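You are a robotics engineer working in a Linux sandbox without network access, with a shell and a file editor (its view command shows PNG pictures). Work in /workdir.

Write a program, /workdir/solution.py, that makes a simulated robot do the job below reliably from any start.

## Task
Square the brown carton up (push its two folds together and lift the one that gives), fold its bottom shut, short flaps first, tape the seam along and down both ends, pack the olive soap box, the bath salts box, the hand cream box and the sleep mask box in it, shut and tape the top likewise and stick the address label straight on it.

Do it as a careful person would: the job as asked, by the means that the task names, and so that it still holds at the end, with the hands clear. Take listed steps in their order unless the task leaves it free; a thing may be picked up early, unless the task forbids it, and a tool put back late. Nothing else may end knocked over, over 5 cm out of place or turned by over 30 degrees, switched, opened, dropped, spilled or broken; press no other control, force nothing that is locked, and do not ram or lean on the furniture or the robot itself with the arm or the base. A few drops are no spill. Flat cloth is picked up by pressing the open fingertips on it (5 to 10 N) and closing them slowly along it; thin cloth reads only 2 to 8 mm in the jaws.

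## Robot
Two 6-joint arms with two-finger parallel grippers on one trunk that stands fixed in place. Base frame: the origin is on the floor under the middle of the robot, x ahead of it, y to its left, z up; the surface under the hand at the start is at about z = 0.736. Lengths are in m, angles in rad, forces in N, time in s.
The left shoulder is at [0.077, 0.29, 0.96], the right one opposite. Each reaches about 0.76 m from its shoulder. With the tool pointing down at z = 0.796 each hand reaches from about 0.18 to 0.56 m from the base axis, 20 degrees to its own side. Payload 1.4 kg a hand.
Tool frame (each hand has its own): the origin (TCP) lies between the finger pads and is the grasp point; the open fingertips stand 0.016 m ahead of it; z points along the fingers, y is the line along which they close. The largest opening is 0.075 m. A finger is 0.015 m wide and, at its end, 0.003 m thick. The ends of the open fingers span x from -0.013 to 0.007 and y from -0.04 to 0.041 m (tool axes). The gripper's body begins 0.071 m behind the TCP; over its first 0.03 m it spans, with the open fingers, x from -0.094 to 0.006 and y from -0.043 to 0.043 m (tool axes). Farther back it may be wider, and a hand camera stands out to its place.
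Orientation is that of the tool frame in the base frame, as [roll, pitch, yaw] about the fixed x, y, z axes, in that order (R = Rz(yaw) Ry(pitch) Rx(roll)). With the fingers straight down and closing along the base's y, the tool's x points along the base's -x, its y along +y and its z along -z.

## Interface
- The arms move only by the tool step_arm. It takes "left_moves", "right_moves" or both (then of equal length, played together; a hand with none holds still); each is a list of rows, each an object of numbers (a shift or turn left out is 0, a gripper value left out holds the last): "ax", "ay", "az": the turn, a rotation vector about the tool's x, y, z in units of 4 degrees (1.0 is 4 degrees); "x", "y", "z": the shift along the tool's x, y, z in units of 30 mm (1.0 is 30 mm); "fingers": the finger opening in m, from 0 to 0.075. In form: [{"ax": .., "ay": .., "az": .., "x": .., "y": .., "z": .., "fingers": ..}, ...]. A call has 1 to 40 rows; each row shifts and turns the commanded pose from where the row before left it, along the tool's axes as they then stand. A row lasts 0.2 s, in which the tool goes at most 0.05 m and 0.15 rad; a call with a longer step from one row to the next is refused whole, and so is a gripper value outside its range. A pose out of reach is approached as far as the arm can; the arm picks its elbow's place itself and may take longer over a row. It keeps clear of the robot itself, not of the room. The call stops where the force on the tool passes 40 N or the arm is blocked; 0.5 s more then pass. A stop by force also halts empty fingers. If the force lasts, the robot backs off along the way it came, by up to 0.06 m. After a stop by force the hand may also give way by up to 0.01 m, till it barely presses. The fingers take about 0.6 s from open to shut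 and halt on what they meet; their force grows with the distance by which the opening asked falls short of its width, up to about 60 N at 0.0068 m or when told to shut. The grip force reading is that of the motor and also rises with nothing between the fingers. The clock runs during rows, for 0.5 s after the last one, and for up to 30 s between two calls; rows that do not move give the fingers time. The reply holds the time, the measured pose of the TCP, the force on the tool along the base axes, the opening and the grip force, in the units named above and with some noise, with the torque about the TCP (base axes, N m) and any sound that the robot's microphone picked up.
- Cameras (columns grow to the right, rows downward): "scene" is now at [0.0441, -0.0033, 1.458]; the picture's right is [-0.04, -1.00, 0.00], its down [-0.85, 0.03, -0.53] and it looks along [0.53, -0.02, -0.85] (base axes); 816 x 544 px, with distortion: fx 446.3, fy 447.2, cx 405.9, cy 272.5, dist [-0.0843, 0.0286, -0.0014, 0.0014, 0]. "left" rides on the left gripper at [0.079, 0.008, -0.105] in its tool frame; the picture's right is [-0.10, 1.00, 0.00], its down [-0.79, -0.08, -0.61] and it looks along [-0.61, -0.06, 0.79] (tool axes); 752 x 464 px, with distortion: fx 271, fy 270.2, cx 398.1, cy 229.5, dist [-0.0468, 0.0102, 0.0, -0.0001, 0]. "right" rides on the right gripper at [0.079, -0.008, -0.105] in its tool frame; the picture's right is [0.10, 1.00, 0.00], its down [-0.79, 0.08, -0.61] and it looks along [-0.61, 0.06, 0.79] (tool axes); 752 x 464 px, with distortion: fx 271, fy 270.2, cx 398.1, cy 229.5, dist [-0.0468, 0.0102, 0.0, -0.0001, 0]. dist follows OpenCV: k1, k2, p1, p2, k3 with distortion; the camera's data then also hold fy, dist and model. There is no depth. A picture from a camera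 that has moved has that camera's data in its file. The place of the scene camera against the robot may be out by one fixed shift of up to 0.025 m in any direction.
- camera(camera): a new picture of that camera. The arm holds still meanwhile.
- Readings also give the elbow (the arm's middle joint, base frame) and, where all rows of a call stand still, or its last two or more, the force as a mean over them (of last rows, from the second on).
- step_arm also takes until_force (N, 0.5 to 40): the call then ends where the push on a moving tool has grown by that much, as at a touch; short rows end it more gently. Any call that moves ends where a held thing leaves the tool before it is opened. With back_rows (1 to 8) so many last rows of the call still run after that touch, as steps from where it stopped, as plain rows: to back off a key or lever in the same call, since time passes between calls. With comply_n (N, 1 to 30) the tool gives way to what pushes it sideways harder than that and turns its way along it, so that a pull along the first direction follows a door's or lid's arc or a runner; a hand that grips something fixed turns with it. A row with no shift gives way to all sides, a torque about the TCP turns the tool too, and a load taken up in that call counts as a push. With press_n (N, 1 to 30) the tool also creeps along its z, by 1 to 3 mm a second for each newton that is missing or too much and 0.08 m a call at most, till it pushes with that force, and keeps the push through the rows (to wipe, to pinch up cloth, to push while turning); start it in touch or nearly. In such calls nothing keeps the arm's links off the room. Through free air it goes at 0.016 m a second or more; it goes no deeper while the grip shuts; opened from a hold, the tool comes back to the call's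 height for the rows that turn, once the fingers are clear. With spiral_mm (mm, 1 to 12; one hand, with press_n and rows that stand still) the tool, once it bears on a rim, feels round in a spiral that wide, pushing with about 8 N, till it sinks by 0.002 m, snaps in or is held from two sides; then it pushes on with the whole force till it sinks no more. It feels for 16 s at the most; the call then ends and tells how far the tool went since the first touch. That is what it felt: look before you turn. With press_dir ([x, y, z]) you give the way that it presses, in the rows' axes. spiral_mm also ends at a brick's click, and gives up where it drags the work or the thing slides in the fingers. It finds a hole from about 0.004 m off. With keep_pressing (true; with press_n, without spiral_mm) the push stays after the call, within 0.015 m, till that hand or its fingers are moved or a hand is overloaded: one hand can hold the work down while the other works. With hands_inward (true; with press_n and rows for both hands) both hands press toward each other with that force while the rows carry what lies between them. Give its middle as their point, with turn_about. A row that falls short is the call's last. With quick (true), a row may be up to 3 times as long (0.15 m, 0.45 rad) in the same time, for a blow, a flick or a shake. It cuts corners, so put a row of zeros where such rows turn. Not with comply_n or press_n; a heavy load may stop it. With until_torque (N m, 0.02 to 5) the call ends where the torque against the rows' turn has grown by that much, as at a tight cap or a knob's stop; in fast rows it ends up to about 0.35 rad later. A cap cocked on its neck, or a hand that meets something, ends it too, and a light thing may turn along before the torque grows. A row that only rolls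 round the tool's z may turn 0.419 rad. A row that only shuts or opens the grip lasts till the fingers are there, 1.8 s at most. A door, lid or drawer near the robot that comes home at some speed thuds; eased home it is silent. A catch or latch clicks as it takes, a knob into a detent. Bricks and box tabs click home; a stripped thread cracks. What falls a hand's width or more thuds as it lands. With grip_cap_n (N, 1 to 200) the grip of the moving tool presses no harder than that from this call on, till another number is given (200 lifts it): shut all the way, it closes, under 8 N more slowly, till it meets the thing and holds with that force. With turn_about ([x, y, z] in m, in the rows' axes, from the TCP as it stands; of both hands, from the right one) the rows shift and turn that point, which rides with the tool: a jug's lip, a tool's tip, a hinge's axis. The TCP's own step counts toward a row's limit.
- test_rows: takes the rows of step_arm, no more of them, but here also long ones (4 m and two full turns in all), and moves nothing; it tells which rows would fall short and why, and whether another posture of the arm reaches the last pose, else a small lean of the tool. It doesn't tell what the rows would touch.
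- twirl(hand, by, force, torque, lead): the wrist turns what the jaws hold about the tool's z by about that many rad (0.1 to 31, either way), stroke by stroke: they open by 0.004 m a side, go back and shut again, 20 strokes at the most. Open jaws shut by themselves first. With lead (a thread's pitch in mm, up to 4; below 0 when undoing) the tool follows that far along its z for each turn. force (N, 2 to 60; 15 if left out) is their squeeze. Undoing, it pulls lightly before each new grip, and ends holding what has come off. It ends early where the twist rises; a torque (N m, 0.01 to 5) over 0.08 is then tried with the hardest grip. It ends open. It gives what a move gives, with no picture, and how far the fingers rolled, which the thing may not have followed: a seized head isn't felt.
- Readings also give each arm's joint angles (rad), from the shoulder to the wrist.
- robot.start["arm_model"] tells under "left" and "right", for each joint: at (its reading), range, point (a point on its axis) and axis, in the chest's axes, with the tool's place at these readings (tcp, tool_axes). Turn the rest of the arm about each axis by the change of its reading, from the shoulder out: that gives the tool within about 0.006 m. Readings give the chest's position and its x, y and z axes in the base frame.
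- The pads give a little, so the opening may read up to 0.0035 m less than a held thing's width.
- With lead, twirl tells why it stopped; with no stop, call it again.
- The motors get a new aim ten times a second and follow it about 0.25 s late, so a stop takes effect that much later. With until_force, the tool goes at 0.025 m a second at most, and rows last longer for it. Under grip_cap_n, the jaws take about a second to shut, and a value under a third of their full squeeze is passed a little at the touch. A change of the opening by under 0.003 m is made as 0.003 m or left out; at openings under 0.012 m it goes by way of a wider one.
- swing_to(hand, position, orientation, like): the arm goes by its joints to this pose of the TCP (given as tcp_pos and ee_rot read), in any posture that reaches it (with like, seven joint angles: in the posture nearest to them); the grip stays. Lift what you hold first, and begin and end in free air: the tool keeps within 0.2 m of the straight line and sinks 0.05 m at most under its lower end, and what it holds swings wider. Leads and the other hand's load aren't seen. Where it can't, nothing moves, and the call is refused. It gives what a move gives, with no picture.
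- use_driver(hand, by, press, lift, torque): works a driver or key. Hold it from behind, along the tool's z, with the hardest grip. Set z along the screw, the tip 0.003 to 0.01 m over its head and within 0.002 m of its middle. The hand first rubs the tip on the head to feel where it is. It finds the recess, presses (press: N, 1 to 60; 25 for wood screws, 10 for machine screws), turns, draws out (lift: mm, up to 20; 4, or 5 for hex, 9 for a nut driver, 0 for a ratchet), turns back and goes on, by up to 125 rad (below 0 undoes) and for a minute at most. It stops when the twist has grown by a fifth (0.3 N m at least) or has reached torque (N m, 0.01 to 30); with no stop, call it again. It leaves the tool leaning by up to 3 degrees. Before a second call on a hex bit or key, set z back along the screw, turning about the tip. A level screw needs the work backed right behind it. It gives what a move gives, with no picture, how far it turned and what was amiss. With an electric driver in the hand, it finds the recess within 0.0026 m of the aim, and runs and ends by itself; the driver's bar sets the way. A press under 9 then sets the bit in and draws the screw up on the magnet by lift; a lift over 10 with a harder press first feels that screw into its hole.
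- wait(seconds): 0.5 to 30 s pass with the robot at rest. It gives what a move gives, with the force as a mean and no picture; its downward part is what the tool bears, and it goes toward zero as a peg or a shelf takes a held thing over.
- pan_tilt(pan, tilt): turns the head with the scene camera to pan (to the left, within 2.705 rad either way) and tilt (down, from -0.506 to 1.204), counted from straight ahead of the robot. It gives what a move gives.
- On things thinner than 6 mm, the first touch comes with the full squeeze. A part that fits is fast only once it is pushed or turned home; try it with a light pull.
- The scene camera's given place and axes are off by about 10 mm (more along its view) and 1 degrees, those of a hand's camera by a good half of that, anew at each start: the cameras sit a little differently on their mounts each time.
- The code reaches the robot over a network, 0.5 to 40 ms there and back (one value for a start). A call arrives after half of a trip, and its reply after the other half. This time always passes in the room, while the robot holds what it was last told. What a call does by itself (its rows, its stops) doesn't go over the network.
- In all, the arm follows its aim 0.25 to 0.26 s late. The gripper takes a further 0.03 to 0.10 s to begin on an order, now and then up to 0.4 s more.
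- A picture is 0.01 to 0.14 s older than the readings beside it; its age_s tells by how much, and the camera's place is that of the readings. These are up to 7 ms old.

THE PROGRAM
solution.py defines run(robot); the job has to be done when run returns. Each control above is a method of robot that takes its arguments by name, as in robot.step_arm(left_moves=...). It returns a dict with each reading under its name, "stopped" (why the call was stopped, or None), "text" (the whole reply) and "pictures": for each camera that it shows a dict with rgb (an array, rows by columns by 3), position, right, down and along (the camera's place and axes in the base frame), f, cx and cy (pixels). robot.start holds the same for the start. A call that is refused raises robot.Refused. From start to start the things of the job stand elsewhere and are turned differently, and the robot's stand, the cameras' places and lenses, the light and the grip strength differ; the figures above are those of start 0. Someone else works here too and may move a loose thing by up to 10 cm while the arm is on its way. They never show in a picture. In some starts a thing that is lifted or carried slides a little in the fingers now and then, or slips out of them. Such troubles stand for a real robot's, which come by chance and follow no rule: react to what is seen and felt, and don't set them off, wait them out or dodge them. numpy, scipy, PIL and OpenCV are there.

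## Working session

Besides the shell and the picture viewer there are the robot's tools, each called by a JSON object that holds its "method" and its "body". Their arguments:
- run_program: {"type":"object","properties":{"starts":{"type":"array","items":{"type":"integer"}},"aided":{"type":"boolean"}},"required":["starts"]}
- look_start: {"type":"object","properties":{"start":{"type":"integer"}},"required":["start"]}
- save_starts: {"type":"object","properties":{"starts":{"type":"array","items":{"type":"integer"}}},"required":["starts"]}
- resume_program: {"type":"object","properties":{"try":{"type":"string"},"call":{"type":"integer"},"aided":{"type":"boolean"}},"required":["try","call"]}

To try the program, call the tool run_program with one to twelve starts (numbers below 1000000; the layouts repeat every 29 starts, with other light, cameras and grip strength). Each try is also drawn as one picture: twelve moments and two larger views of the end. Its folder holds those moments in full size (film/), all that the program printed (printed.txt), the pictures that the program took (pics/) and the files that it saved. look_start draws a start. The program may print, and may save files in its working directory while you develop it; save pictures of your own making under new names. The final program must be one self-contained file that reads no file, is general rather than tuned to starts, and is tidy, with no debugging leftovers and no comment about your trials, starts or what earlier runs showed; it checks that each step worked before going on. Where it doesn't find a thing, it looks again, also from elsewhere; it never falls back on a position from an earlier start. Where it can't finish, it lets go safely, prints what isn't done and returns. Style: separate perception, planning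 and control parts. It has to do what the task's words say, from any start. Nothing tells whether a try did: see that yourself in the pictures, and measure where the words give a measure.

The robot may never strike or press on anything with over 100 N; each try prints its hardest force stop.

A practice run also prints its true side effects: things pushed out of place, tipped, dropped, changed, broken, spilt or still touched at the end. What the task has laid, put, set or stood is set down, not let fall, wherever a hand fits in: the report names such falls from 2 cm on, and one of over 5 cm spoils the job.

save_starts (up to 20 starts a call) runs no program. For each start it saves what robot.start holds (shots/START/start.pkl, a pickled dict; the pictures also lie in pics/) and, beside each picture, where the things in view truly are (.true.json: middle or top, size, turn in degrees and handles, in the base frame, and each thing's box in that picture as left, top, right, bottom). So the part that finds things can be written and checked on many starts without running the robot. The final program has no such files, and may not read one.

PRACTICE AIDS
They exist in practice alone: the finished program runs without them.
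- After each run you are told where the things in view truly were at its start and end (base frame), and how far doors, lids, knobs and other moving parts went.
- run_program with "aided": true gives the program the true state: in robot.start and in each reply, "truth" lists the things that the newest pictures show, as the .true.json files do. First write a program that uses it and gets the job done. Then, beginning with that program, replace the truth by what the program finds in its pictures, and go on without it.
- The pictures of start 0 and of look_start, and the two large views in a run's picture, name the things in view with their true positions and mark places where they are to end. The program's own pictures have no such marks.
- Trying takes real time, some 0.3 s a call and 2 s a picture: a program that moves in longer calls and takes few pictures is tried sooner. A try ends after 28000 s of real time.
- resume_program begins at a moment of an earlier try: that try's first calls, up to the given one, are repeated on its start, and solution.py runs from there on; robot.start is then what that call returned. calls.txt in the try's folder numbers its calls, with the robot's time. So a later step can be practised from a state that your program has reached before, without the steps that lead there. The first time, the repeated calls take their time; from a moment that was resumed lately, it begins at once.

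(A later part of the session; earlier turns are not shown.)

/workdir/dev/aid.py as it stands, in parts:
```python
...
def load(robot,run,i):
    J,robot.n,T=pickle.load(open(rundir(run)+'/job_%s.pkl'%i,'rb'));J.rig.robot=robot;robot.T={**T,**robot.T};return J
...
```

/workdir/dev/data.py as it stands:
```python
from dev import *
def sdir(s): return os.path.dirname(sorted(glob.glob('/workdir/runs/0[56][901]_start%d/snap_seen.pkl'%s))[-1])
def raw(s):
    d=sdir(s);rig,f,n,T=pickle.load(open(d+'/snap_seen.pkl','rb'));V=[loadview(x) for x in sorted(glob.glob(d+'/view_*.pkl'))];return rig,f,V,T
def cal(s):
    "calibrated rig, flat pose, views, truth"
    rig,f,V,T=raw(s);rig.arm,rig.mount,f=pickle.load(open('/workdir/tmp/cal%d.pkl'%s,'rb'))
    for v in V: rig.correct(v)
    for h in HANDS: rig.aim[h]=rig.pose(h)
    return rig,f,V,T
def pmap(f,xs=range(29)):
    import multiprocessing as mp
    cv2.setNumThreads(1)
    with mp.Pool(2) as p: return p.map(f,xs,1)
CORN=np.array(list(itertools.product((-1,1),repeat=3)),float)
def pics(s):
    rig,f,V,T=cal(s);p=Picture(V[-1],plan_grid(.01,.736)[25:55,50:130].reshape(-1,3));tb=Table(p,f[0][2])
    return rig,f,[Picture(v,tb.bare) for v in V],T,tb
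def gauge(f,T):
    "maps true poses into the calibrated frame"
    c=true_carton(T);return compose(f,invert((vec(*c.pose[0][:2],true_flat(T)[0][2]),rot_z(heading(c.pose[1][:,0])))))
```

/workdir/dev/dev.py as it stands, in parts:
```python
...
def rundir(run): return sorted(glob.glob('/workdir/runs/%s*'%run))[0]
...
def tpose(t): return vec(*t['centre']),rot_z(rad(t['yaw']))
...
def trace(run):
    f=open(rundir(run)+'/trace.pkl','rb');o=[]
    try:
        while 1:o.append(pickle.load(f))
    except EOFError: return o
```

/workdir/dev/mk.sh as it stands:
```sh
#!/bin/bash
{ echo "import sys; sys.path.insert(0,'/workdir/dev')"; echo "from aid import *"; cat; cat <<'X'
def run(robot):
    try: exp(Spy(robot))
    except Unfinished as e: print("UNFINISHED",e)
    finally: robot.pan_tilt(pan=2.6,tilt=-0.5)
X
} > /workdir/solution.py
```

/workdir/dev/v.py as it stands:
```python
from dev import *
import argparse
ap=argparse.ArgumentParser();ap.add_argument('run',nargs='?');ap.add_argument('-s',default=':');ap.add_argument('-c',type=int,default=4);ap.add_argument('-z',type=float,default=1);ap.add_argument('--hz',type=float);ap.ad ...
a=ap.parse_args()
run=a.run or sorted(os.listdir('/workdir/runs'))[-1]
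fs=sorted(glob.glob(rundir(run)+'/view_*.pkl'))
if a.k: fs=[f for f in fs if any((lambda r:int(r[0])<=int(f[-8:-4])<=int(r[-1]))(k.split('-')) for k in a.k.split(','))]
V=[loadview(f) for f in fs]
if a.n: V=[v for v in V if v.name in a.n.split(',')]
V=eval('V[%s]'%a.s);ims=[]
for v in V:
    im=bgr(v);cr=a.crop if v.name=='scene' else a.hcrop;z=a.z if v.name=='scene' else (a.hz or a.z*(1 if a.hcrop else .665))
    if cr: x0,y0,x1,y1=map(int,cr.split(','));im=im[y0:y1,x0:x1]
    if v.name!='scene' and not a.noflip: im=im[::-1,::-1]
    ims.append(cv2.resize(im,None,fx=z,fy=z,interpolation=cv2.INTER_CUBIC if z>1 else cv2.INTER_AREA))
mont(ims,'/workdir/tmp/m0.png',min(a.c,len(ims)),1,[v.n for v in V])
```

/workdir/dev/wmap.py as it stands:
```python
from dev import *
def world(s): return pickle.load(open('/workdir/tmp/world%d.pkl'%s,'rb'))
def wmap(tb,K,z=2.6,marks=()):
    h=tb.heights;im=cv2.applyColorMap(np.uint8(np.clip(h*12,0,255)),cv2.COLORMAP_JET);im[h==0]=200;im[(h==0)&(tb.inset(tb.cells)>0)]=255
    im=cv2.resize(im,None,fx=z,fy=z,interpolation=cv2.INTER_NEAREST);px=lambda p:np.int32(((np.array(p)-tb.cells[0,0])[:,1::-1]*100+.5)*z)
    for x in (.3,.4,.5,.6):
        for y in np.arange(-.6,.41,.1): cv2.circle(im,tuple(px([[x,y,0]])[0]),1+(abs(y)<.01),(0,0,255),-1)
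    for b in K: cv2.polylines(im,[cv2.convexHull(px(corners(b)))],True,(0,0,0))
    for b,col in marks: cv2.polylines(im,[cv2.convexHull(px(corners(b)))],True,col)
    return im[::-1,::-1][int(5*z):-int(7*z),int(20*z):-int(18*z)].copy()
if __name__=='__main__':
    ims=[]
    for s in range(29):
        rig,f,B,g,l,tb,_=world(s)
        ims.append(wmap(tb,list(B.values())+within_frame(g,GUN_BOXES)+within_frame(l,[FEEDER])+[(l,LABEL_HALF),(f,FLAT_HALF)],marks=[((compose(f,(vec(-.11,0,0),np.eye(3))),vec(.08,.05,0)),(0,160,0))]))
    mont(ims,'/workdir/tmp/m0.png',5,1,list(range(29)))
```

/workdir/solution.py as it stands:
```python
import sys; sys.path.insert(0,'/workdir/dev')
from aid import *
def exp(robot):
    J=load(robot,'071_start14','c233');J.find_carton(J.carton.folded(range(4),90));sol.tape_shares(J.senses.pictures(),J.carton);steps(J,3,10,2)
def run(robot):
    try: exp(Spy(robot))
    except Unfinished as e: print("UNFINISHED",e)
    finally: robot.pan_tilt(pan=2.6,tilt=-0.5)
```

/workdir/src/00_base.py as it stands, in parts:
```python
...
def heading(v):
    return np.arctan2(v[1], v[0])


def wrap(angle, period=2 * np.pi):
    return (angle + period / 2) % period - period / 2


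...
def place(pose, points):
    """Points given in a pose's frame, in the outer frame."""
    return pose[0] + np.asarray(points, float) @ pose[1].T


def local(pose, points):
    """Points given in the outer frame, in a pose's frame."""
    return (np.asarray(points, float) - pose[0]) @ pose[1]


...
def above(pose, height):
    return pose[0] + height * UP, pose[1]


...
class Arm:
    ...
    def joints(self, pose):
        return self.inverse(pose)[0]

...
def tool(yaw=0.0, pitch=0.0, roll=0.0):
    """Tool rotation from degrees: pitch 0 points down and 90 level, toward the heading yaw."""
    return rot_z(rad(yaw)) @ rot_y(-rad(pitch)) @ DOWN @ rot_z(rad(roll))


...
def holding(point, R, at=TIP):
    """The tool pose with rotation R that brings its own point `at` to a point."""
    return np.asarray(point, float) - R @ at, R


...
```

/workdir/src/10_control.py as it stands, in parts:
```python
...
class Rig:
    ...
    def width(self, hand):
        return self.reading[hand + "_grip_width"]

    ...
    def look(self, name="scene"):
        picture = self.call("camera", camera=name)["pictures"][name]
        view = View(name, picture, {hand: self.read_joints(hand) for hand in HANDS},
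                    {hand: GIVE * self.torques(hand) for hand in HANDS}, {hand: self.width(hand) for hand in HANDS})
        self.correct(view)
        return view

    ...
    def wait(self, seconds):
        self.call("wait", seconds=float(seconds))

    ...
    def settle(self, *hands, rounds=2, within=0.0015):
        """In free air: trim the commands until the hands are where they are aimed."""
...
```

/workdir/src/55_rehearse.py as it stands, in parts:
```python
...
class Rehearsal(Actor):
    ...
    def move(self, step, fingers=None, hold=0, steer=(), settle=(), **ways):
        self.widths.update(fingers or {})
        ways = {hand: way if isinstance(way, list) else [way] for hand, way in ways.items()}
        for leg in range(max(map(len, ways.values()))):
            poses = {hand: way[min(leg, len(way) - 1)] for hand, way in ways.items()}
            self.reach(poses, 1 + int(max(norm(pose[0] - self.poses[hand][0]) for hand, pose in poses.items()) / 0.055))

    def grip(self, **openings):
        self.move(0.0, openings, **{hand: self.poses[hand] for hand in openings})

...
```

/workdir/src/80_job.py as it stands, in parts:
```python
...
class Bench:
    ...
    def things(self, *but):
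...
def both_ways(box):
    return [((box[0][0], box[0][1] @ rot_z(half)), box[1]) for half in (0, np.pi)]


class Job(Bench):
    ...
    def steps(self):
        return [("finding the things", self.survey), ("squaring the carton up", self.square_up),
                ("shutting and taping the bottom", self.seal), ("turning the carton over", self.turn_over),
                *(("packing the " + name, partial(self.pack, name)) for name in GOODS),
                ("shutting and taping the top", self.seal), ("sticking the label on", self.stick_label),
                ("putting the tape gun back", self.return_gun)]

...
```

```bash
cd /workdir && cat > tmp/b1.py <<'E'
import sys; sys.path.insert(0,'/workdir/dev')
from feas import *
run,a,b=sys.argv[1],int(sys.argv[2]),int(sys.argv[3]);name=sys.argv[4]
f=open(rundir(run)+'/trace.pkl','rb')
while 1:
    try: d=pickle.load(f)
    except EOFError: break
    if a<=d['n']<=b:
        k=[k for k in d['T'] if name in k][0];t=d['T'][k];p=tpose(t)
        h=min(HANDS,key=lambda h:norm(d['pose'][h][0]-p[0]))
        print(d['n'],d['where'],h,'box',np.round(p[0]*1000),np.round(np.array(t['size'])*1000),'tip in box',np.round(local(p,place(d['pose'][h],TIP))*1000),'y',np.round(p[1].T@d['pose'][h][1][:,1],2),'z',np.round(p[1].T@d['pose'][h][1][:,2],2),'w%.1f'%(d['w'][h]*1000),[l for l in d['text'].split('\n') if h+'_grip_force' in l or 'stop' in l.lower() or 'sound' in l.lower()])
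E
python3 tmp/b1.py 073 306 345 soap; python3 dev/v.py 073 -k 305-306
```

```text
307 pick_box:515 left box [365.  76. 757.] [81. 52. 32.] tip in box [-1. -2. 29.] y [ 0.01  1.   -0.02] z [-0.06 -0.02 -1.  ] w74.7 ['left_grip_force: 0.1']
308 pick_box:515 left box [365.  76. 757.] [81. 52. 32.] tip in box [-0.  1. 28.] y [0.01 1.   0.  ] z [-0.06  0.01 -1.  ] w74.7 ['left_grip_force: 0.0']
309 pick_box:516 left box [365.  76. 757.] [81. 52. 32.] tip in box [-0.  1. -7.] y [0.01 1.   0.  ] z [-0.06  0.   -1.  ] w74.7 ['left_grip_force: 0.1']
310 pick_box:517 left box [363.  77. 757.] [81. 52. 32.] tip in box [-1.  1. -9.] y [0.02 1.   0.  ] z [-0.06  0.01 -1.  ] w51.8 ['left_grip_force: 16.3']
311 pick_box:519 left box [361.  79. 757.] [81. 52. 32.] tip in box [-3. -6. 46.] y [-0.02  1.   -0.  ] z [-0.07 -0.   -1.  ] w31.4 ['left_grip_force: 0.0', 'stopped in row 3 (left hand): the held thing left the tool; the commanded pose is now the measured one']
313 perform:149 left box [361.  79. 757.] [81. 52. 32.] tip in box [-4. -5. 46.] y [-0.01  1.   -0.  ] z [-0.07 -0.01 -1.  ] w10.4 ['left_grip_force: 0.0']
314 put_back:647 left box [361.  79. 757.] [81. 52. 32.] tip in box [-4. -5. 53.] y [-0.02  1.   -0.  ] z [-0.07 -0.   -1.  ] w0.0 ['left_grip_force: 22.4']
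315 put_back:647 left box [361.  79. 757.] [81. 52. 32.] tip in box [-2. -5. 53.] y [-0.03  1.   -0.01] z [-0.06 -0.01 -1.  ] w0.0 ['left_grip_force: 21.9']
316 put_back:648 left box [361.  79. 757.] [81. 52. 32.] tip in box [-2. -5. 14.] y [-0.03  1.   -0.01] z [-0.06 -0.01 -1.  ] w0.0 ['left_grip_force: 21.9']
317 rest:34 left box [361.  79. 757.] [81. 52. 32.] tip in box [132. -37. 463.] y [-0.   -0.47  0.88] z [-0.56 -0.73 -0.39] w0.0 ['left_grip_force: 21.7']
318 rest:34 left box [361.  79. 757.] [81. 52. 32.] tip in box [132. -37. 463.] y [-0.   -0.47  0.88] z [-0.56 -0.73 -0.39] w0.0 ['left_grip_force: 21.7']
333 pick_box:512 right box [361.  79. 757.] [81. 52. 32.] tip in box [ 3. 13. 49.] y [-0.03  1.   -0.06] z [ 0.01 -0.06 -1.  ] w74.7 ['right_grip_force: 0.1']
334 pick_box:512 right box [361.  79. 757.] [81. 52. 32.] tip in box [ 1.  2. 52.] y [-0.02  1.   -0.07] z [-0.   -0.07 -1.  ] w74.7 ['right_grip_force: 0.0']
335 pick_box:512 right box [361.  79. 757.] [81. 52. 32.] tip in box [ 1. -2. 52.] y [-0.01  1.   -0.07] z [-0.   -0.07 -1.  ] w74.7 ['right_grip_force: 0.1']
338 pick_box:515 right box [361.  79. 757.] [81. 52. 32.] tip in box [11. -1. 29.] y [-0.02  1.   -0.08] z [ 0.01 -0.08 -1.  ] w74.7 ['right_grip_force: 0.0']
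339 pick_box:515 right box [361.  79. 757.] [81. 52. 32.] tip in box [ 4.  2. 20.] y [-0.03  1.   -0.06] z [-0.02 -0.07 -1.  ] w74.7 ['right_grip_force: 0.1']
340 pick_box:515 right box [361.  79. 757.] [81. 52. 32.] tip in box [12.  1. 32.] y [-0.02  1.   -0.08] z [ 0.02 -0.08 -1.  ] w74.7 ['right_grip_force: 0.0']
341 pick_box:516 right box [361.  79. 757.] [81. 52. 32.] tip in box [12.  2. -1.] y [-0.02  1.   -0.08] z [ 0.01 -0.08 -1.  ] w74.7 ['right_grip_force: 0.1']
342 pick_box:517 right box [363.  79. 758.] [81. 52. 32.] tip in box [12.  3. -6.] y [-0.    1.   -0.08] z [ 0.01 -0.08 -1.  ] w53.3 ['right_grip_force: 11.1']
343 pick_box:519 right box [361.  74. 757.] [81. 52. 32.] tip in box [15.  1. 56.] y [-0.    1.   -0.08] z [ 0.02 -0.08 -1.  ] w21.5 ['right_grip_force: 0.1', 'stopped in row 3 (right hand): the held thing left the tool; the commanded pose is now the measured one']
345 perform:149 right box [361.  74. 757.] [81. 52. 32.] tip in box [15.  0. 58.] y [-0.    1.   -0.09] z [ 0.03 -0.09 -1.  ] w0.4 ['right_grip_force: 0.1']
```

View /workdir/tmp/m0.png

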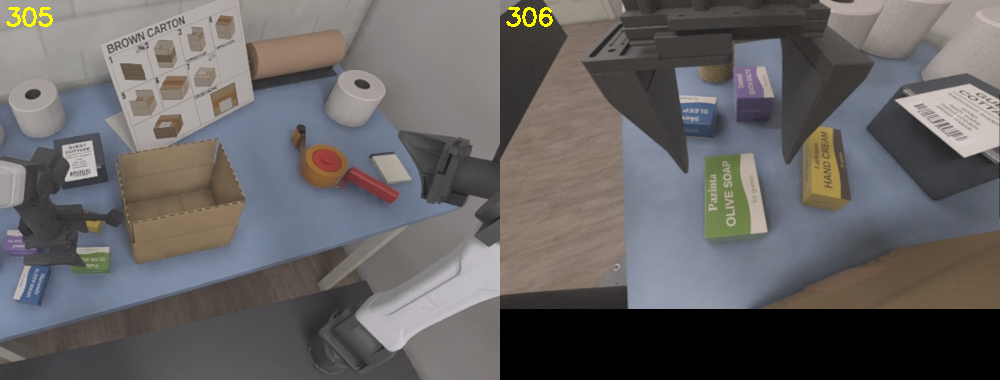

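```bash
cd /workdir; grep -n -A22 "^class Spy" dev/*.py | cut -c1-220
```

```text
dev/dev.py:11:class Spy:
dev/dev.py-12-    def __init__(s,robot): s.robot=robot;s.start=robot.start;s.Refused=robot.Refused;s.n=0;s.T={};s.now={};s.note(robot.start)
dev/dev.py-13-    def note(s,r):
dev/dev.py-14-        s.now={t['name']:t for t in r.get('truth') or []};s.T.update(s.now)
dev/dev.py-15-    def __getattr__(s,name):
dev/dev.py-16-        def f(**kw):
dev/dev.py-17-            s.n+=1;r=getattr(s.robot,name)(**kw);s.note(r)
dev/dev.py-18-            ex=[l for l in r['text'].split('\n') if not l.startswith(('t:','left_','right_','chest','head','taken','stops so far')) and 'joints allow' not in l]
dev/dev.py-19-            if ex: print('  #%d'%s.n,' | '.join(ex)[:300])
dev/dev.py-20-            return r
dev/dev.py-21-        return f
dev/dev.py-22-_look=Rig.look
dev/dev.py-23-def look(s,name='scene'):
dev/dev.py-24-    v=_look(s,name);v.truth=dict(s.robot.now);v.n=s.robot.n;v.aim=dict(s.aim)
dev/dev.py-25-    d=dict(v.__dict__);pickle.dump(d,open('view_%04d.pkl'%s.robot.n,'wb'));return v
dev/dev.py-26-Rig.look=look
dev/dev.py-27-def show(rig,*hands,tag=''):
dev/dev.py-28-    print('#%d %s'%(rig.robot.n,tag),' | '.join('%s %s lag%s a%s P%s w%.1f'%(h[0],np.round(rig.where(h),3),np.round(rig.lag(h)*1000).astype(int),np.round(deg(turn_of(rig.pose(h)[1]@rig.aim[h][1].T))).astype
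dev/dev.py-29-def state(rig,cam='scene',extra=()):
dev/dev.py-30-    T=rig.look(cam).truth if cam else rig.robot.now
dev/dev.py-31-    c=T.get('brown carton',{})
dev/dev.py-32-    print('   #%d CARTON'%rig.robot.n,c.get('centre'),c.get('yaw'),c.get('tilt'),' '.join('%s=%g'%(''.join(w[0] for w in k.split()[2:]),v['now']) for k,v in sorted(T.items()) if 'now' in v and abs(v['now'])
dev/dev.py-33-    return T
```

```bash
cd /workdir && dev/mk.sh <<'E'
def exp(robot):
    J=load(robot,'073',4);rig=J.rig;name='olive soap box';h='left'
    def tr(): t=robot.T[name];return np.round(np.array(t['centre'])*1000,1),t.get('tilt')
    pose,half=J.goods[name]
    pose=min((b[0] for b in both_ways((pose,half))),key=lambda p:abs(wrap(heading(p[1][:,0])+.5)))
    R=pose[1]@tool(0,0)
    go(rig,J.table,J.things(),h,rig.arm[h].joints(holding(pose[0]+.06*UP,R)),OPEN);rig.settle(h)
    rig.look('left')
    for cap,depth in((14,.012),(14,.018),(14,.024),(20,.024),(28,.024)):
        try:
            c=place(J.senses.G,robot.T[name]['centre']);P=holding(c+(half[2]-depth)*UP,R)
            rig.move(.015,{h:OPEN},left=above(P,.035));rig.settle(h);rig.move(.012,left=P)
            rig.grip(cap,left=0.);print(cap,depth,'w',rig.width(h),rig.reading['left_grip_force'],tr())
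            rig.move(.005,left=above(P,.018));print('  lifted',rig.width(h),rig.reading['left_grip_force'],tr(),np.round(rig.lag(h)*1000))
            rig.wait(1);print('  ',tr())
            rig.move(.008,left=P)
        except Unfinished as e: print(e)
        rig.grip(left=OPEN)
E
```

```text
(no output)
```

{"method": "resume_program", "body": {"try": "073_start14", "call": 301, "aided": true}}

```text
start 14: the program ran to its end; ended at 550 s after 46 calls; force stops 0; side effects: supply carton left top is still touched; picture: runs/074_start14/film.png
truly, at the start (base frame, m): brown carton middle [0.415, -0.135, 0.743], turned -92.0 degrees; olive soap box middle [0.365, 0.076, 0.757], turned 79.0 degrees; brown carton inside top [0.371, -0.133, 0.824], turned -92.0 degrees; bath salts box middle [0.437, 0.221, 0.763], turned 77.0 degrees; hand cream box middle [0.474, 0.082, 0.757], turned 60.0 degrees; sleep mask box middle [0.337, 0.208, 0.755], turned 159.0 degrees; address label middle [0.608, 0.067, 0.816], turned -90.0 degrees; brown carton left bottom flap middle [0.329, -0.101, 0.749], turned to 0.0 degrees (shut 90.0, open 0.0); brown carton front bottom flap middle [0.324, -0.131, 0.743], turned to 0.0 degrees (shut 90.0, open 0.0); brown carton left wall middle [0.416, -0.104, 0.749], turned to 2.0 degrees (shut 90.0, open 0.0); brown carton back bottom flap middle [0.318, -0.291, 0.752], turned to 0.0 degrees (shut 90.0, open 0.0); brown carton back wall middle [0.409, -0.294, 0.752], turned to 178.0 degrees (shut 90.0, open 0.0); brown carton left top flap middle [0.504, -0.108, 0.749], turned to 0.0 degrees (shut 90.0, open 0.0); twine spool middle [0.407, 0.32, 0.786], turned -87.0 degrees; brown carton front top flap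 middle [0.507, -0.138, 0.743], turned to 0.0 degrees (shut 90.0, open 0.0); brown carton back top flap middle [0.5, -0.298, 0.752], turned to 0.0 degrees (shut 90.0, open 0.0)
truly, at the end (base frame, m): brown carton middle [0.513, -0.148, 0.793], turned -92.0 degrees; olive soap box middle [0.389, 0.076, 0.757], turned 79.0 degrees; hand cream box middle [0.474, 0.082, 0.757], turned 60.0 degrees; sleep mask box middle [0.337, 0.208, 0.755], turned 159.0 degrees; address label middle [0.608, 0.067, 0.816], turned -90.0 degrees; brown carton left wall middle [0.434, -0.035, 0.793], turned to 89.8 degrees (shut 90.0, open 0.0); brown carton left bottom flap middle [0.433, -0.075, 0.747], turned to 89.8 degrees (shut 90.0, open 0.0); brown carton left top flap middle [0.434, -0.036, 0.881], turned to 2.5 degrees (shut 90.0, open 0.0); brown carton back bottom flap middle [0.39, -0.145, 0.743], turned to 90.1 degrees (shut 90.0, open 0.0); brown carton back wall middle [0.349, -0.144, 0.793], turned to 90.2 degrees (shut 90.0, open 0.0); brown carton back top flap middle [0.35, -0.144, 0.885], turned to 1.3 degrees (shut 90.0, open 0.0); label feeder middle [0.634, 0.067, 0.778], turned -90.0 degrees; brown carton front top flap middle [0.513, -0.148, 0.885], turned to -0.6 degrees (shut 90.0, open 0.0); brown carton right top flap middle [0.428, -0.258, 0.881], turned to 0.7 degrees (shut 90.0, open 0.0); red tape gun middle [0.467, -0.576, 0.77], turned 37.0 degrees; brown carton right wall middle [0.427, -0.258, 0.793], turned to 89.8 degrees (shut 90.0, open 0.0)
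truly, parts that move: brown carton left bottom flap turns from 90 (shut) to 0 (open) degrees: 0 at the start, 0 to 90 on the way, 89.8 at the end; brown carton front bottom flap turns from 90 (shut) to 0 (open) degrees: 0 at the start, 0 to 90.3 on the way, 90.1 at the end; brown carton left wall turns from 90 (shut) to 0 (open) degrees: 2 at the start, 2 to 89.8 on the way, 89.8 at the end; brown carton back bottom flap turns from 90 (shut) to 0 (open) degrees: 0 at the start, 0 to 90.3 on the way, 90.1 at the end; brown carton back wall turns from 90 (shut) to 0 (open) degrees: 178 at the start, 90.2 to 178 on the way, 90.2 at the end; brown carton left top flap turns from 90 (shut) to 0 (open) degrees: 0 at the start, -0.6 to 3.2 on the way, 2.5 at the end; brown carton front top flap turns from 90 (shut) to 0 (open) degrees: 0 at the start, -0.7 to 0.8 on the way, -0.6 at the end; brown carton back top flap turns from 90 (shut) to 0 (open) degrees: 0 at the start, 0 to 1.5 on the way, 1.3 at the end
  #310 the left forearm leant on something, up to 4 N
14 0.012 w 0.0518 16.0 (array([369.,  76., 757.]), 0)
  lifted 0.0518 15.6 (array([364.,  80., 771.]), 2) [-0.  1. -1.]
   (array([364.,  80., 772.]), 2)
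  #317 the left forearm leant on something, up to 4 N
14 0.018 w 0.0518 15.3 (array([372.,  76., 757.]), 0)
  lifted 0.0518 15.0 (array([365.,  82., 766.]), 2) [-2.  2. -2.]
   (array([365.,  82., 766.]), 2)
  #324 the left forearm leant on something, up to 5 N
  #325 the left forearm leant on something, up to 5 N
14 0.024 w 0.0522 15.4 (array([381.,  75., 757.]), 0)
  lifted 0.0522 15.4 (array([372.,  83., 763.]), 3) [ 2. -0. -4.]
   (array([372.,  83., 763.]), 3)
  #328 the left forearm leant on something, up to 4 N
  #334 the left forearm leant on something, up to 6 N
20 0.024 w 0.0522 15.9 (array([389.,  74., 757.]), 0)
  lifted 0.0522 16.3 (array([380.,  82., 763.]), 3) [-1.  0. -4.]
   (array([380.,  82., 763.]), 3)
  #341 the left forearm leant on something, up to 4 N
28 0.024 w 0.0518 26.3 (array([391.,  76., 757.]), 0)
  lifted 0.0518 25.8 (array([384.,  81., 765.]), 2) [-2. -1. -2.]
   (array([383.,  82., 765.]), 2)
```

```bash
cd /workdir && dev/mk.sh <<'E'
def exp(robot):
    J=load(robot,'073',4);rig=J.rig;name='olive soap box';h='left'
    def tr(): t=robot.T[name];return np.round(np.array(t['centre'])*1000,1),t.get('tilt')
    pose,half=J.goods[name]
    pose=min((b[0] for b in both_ways((pose,half))),key=lambda p:abs(wrap(heading(p[1][:,0])-1.2)))
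    R=pose[1]@tool(0,0)
    go(rig,J.table,J.things(),h,rig.arm[h].joints(holding(pose[0]+.06*UP,R)),OPEN);rig.settle(h)
    rig.look('left')
    for cap,depth,v in((14,.024,.02),(14,.024,.02),(14,.024,.008),(14,.014,.02),(24,.024,.02),(14,.024,.02),(8,.02,.03)):
        try:
            c=place(J.senses.G,robot.T[name]['centre']);P=holding(c+(half[2]-depth)*UP,R)
            rig.move(.015,{h:OPEN},left=above(P,.035));rig.settle(h);rig.move(.012,left=P)
            rig.grip(cap,left=0.);print(cap,depth,'w',rig.width(h),rig.reading['left_grip_force'],tr())
            rig.move(v,left=above(P,.05));print('  lifted',rig.width(h),rig.reading['left_grip_force'],tr(),np.round(rig.lag(h)*1000))
            rig.wait(1);print('  ',tr())
            rig.move(.012,left=P)
        except Unfinished as e: print(e)
        rig.grip(left=OPEN)
E
```

```text
(no output)
```

{"method": "resume_program", "body": {"try": "073_start14", "call": 301, "aided": true}}

```text
start 14: the program ran to its end; ended at 578 s after 60 calls; force stops 0; side effects: none; picture: runs/075_start14/film.png
truly, at the start (base frame, m): brown carton middle [0.415, -0.135, 0.743], turned -92.0 degrees; olive soap box middle [0.365, 0.076, 0.757], turned 79.0 degrees; brown carton inside top [0.371, -0.133, 0.824], turned -92.0 degrees; bath salts box middle [0.437, 0.221, 0.763], turned 77.0 degrees; hand cream box middle [0.474, 0.082, 0.757], turned 60.0 degrees; sleep mask box middle [0.337, 0.208, 0.755], turned 159.0 degrees; address label middle [0.608, 0.067, 0.816], turned -90.0 degrees; brown carton left bottom flap middle [0.329, -0.101, 0.749], turned to 0.0 degrees (shut 90.0, open 0.0); brown carton front bottom flap middle [0.324, -0.131, 0.743], turned to 0.0 degrees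 (shut 90.0, open 0.0); brown carton left wall middle [0.416, -0.104, 0.749], turned to 2.0 degrees (shut 90.0, open 0.0); brown carton back bottom flap middle [0.318, -0.291, 0.752], turned to 0.0 degrees (shut 90.0, open 0.0); brown carton back wall middle [0.409, -0.294, 0.752], turned to 178.0 degrees (shut 90.0, open 0.0); brown carton left top flap middle [0.504, -0.108, 0.749], turned to 0.0 degrees (shut 90.0, open 0.0); twine spool middle [0.407, 0.32, 0.786], turned -87.0 degrees; brown carton front top flap middle [0.507, -0.138, 0.743], turned to 0.0 degrees (shut 90.0, open 0.0); brown carton back top flap middle [0.5, -0.298, 0.752], turned to 0.0 degrees (shut 90.0, open 0.0)
truly, at the end (base frame, m): brown carton middle [0.506, -0.132, 0.793], turned -89.0 degrees; olive soap box middle [0.346, 0.088, 0.757], turned 78.0 degrees; bath salts box middle [0.437, 0.221, 0.763], turned 77.0 degrees; hand cream box middle [0.474, 0.082, 0.757], turned 60.0 degrees; sleep mask box middle [0.337, 0.208, 0.755], turned 159.0 degrees; address label middle [0.608, 0.067, 0.816], turned -90.0 degrees; brown carton left wall middle [0.423, -0.021, 0.793], turned to 89.8 degrees (shut 90.0, open 0.0); brown carton left bottom flap middle [0.424, -0.062, 0.747], turned to 89.9 degrees (shut 90.0, open 0.0); brown carton left top flap middle [0.423, -0.022, 0.881], turned to 1.5 degrees (shut 90.0, open 0.0); brown carton back wall middle [0.342, -0.134, 0.793], turned to 90.2 degrees (shut 90.0, open 0.0); brown carton back bottom flap middle [0.383, -0.133, 0.743], turned to 90.2 degrees (shut 90.0, open 0.0); twine spool middle [0.407, 0.32, 0.786], turned -87.0 degrees; brown carton back top flap middle [0.343, -0.134, 0.885], turned to 1.3 degrees (shut 90.0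, open 0.0); label feeder middle [0.634, 0.067, 0.778], turned -90.0 degrees; brown carton front top flap middle [0.506, -0.132, 0.885], turned to -0.7 degrees (shut 90.0, open 0.0); red tape gun middle [0.467, -0.576, 0.77], turned 37.0 degrees
truly, parts that move: brown carton left bottom flap turns from 90 (shut) to 0 (open) degrees: 0 at the start, 0 to 89.9 on the way, 89.9 at the end; brown carton front bottom flap turns from 90 (shut) to 0 (open) degrees: 0 at the start, 0 to 90.2 on the way, 90.2 at the end; brown carton left wall turns from 90 (shut) to 0 (open) degrees: 2 at the start, 2 to 89.8 on the way, 89.8 at the end; brown carton back bottom flap turns from 90 (shut) to 0 (open) degrees: 0 at the start, 0 to 90.2 on the way, 90.2 at the end; brown carton back wall turns from 90 (shut) to 0 (open) degrees: 178 at the start, 90.2 to 178 on the way, 90.2 at the end; brown carton left top flap turns from 90 (shut) to 0 (open) degrees: 0 at the start, -0.6 to 1.5 on the way, 1.5 at the end; brown carton front top flap turns from 90 (shut) to 0 (open) degrees: 0 at the start, -0.7 to 0 on the way, -0.7 at the end; brown carton back top flap turns from 90 (shut) to 0 (open) degrees: 0 at the start, 0 to 1.3 on the way, 1.3 at the end
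14 0.024 w 0.0518 16.2 (array([365.,  76., 757.]), 0)
  lifted 0.0518 16.4 (array([365.,  77., 804.]), 1) [-1.  1. -4.]
   (array([365.,  77., 804.]), 1)
14 0.024 w 0.0518 16.9 (array([362.,  78., 757.]), 0)
  lifted 0.0518 16.0 (array([362.,  78., 806.]), 1) [-1. -2. -1.]
   (array([362.,  78., 806.]), 1)
14 0.024 w 0.0518 14.5 (array([359.,  79., 757.]), 0)
  lifted 0.0518 13.3 (array([358.,  80., 804.]), 1) [-2.  4. -5.]
   (array([358.,  80., 804.]), 1)
14 0.014 w 0.0518 16.6 (array([356.,  80., 757.]), 0)
  lifted 0.0518 16.4 (array([355.,  81., 806.]), 1) [-3.  1. -2.]
   (array([355.,  81., 806.]), 1)
24 0.024 w 0.0518 21.7 (array([355.,  81., 757.]), 0)
  lifted 0.0518 21.7 (array([355.,  82., 804.]), 1) [-2.  1. -3.]
   (array([355.,  82., 804.]), 1)
14 0.024 w 0.0518 16.1 (array([350.,  83., 757.]), 0)
  lifted 0.0518 15.5 (array([350.,  84., 804.]), 1) [-3.  3. -5.]
   (array([350.,  84., 805.]), 1)
8 0.02 w 0.0522 6.0 (array([349.,  85., 757.]), 0)
  lifted 0.0522 6.0 (array([348.,  87., 805.]), 1) [-2.  1. -1.]
   (array([348.,  87., 805.]), 1)
```

```bash
cd /workdir && dev/mk.sh <<'E'
def exp(robot):
    J=load(robot,'073',4);steps(J,4,10,3)
E
```

```text
(no output)
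```

{"method": "resume_program", "body": {"try": "073_start14", "call": 301, "aided": true}}

```text
start 14: the program ran to its end; ended at 660 s after 118 calls; force stops 0; side effects: none; picture: runs/076_start14/film.png
truly, at the start (base frame, m): brown carton middle [0.415, -0.135, 0.743], turned -92.0 degrees; olive soap box middle [0.365, 0.076, 0.757], turned 79.0 degrees; brown carton inside top [0.371, -0.133, 0.824], turned -92.0 degrees; bath salts box middle [0.437, 0.221, 0.763], turned 77.0 degrees; hand cream box middle [0.474, 0.082, 0.757], turned 60.0 degrees; sleep mask box middle [0.337, 0.208, 0.755], turned 159.0 degrees; address label middle [0.608, 0.067, 0.816], turned -90.0 degrees; brown carton left bottom flap middle [0.329, -0.101, 0.749], turned to 0.0 degrees (shut 90.0, open 0.0); brown carton front bottom flap middle [0.324, -0.131, 0.743], turned to 0.0 degrees (shut 90.0, open 0.0); brown carton left wall middle [0.416, -0.104, 0.749], turned to 2.0 degrees (shut 90.0, open 0.0); brown carton back bottom flap middle [0.318, -0.291, 0.752], turned to 0.0 degrees (shut 90.0, open 0.0); brown carton back wall middle [0.409, -0.294, 0.752], turned to 178.0 degrees (shut 90.0, open 0.0); brown carton left top flap middle [0.504, -0.108, 0.749], turned to 0.0 degrees (shut 90.0, open 0.0); twine spool middle [0.407, 0.32, 0.786], turned -87.0 degrees; brown carton front top flap middle [0.507, -0.138, 0.743], turned to 0.0 degrees (shut 90.0, open 0.0); brown carton back top flap middle [0.5, -0.298, 0.752], turned to 0.0 degrees (shut 90.0, open 0.0)
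truly, at the end (base frame, m): brown carton middle [0.504, -0.157, 0.793], turned -83.0 degrees; olive soap box middle [0.46, -0.12, 0.764], turned -82.0 degrees; bath salts box middle [0.387, 0.11, 0.763], turned -18.0 degrees; hand cream box middle [0.474, 0.082, 0.757], turned 60.0 degrees; sleep mask box middle [0.337, 0.208, 0.755], turned 159.0 degrees; address label middle [0.608, 0.067, 0.816], turned -90.0 degrees; brown carton right top flap middle [0.436, -0.278, 0.881], turned to 0.7 degrees (shut 90.0, open 0.0); red tape gun middle [0.467, -0.576, 0.77], turned 37.0 degrees; brown carton right wall middle [0.436, -0.278, 0.793], turned to 89.8 degrees (shut 90.0, open 0.0); brown carton back top flap middle [0.343, -0.177, 0.885], turned to 1.3 degrees (shut 90.0, open 0.0); note pad middle [0.462, -0.748, 0.747], turned -95.0 degrees; brown carton right bottom flap middle [0.431, -0.238, 0.747], turned to 89.9 degrees (shut 90.0, open 0.0); brown carton back wall middle [0.342, -0.177, 0.793], turned to 90.2 degrees (shut 90.0, open 0.0); brown carton front top flap middle [0.505, -0.157, 0.885], turned to -0.7 degrees (shut 90.0, open 0.0); brown carton left top flap middle [0.409, -0.057, 0.881], turned to 1.4 degrees (shut 90.0, open 0.0)
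truly, parts that move: brown carton left bottom flap turns from 90 (shut) to 0 (open) degrees: 0 at the start, 0 to 89.9 on the way, 89.9 at the end; brown carton front bottom flap turns from 90 (shut) to 0 (open) degrees: 0 at the start, 0 to 90.2 on the way, 90.2 at the end; brown carton left wall turns from 90 (shut) to 0 (open) degrees: 2 at the start, 2 to 89.8 on the way, 89.8 at the end; brown carton back bottom flap turns from 90 (shut) to 0 (open) degrees: 0 at the start, 0 to 90.2 on the way, 90.2 at the end; brown carton back wall turns from 90 (shut) to 0 (open) degrees: 178 at the start, 90.2 to 178 on the way, 90.2 at the end; brown carton left top flap turns from 90 (shut) to 0 (open) degrees: 0 at the start, -0.6 to 1.5 on the way, 1.4 at the end; brown carton front top flap turns from 90 (shut) to 0 (open) degrees: 0 at the start, -0.7 to 0 on the way, -0.7 at the end; brown carton back top flap turns from 90 (shut) to 0 (open) degrees: 0 at the start, 0 to 1.3 on the way, 1.3 at the end
> #301 move_box (0.33 0.05 -5) 
> #323 pack (0.46 -0.08 -90) 
#348 find carton d[3 -2 0] r[0 0 1] th90 up[3 1 1 13] lo[88 90 89 90] ERR d[-1 0 -2] r[0 1 0] th-0 up[2 0 2 13] lo[0 1 0 0] ag0.88
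== step 5 at call 348 t 558 cpu 9
> #348 move_box (0.36 0.04 -17) 
> #369 pack (0.46 -0.18 90) 
  #382 heard: thud | stopped in row 10 (right hand): the held thing left the tool; the commanded pose is now the measured one
Trouble with packing the bath salts box: an arm was stopped: stopped in row 10 (right hand): the held thing left the tool; the commanded pose is now the measured one.
Trouble with packing the bath salts box: there is no room for it.
Trouble with packing the bath salts box: there is no room for it.
== step end at call 418 t 644 cpu 31
```

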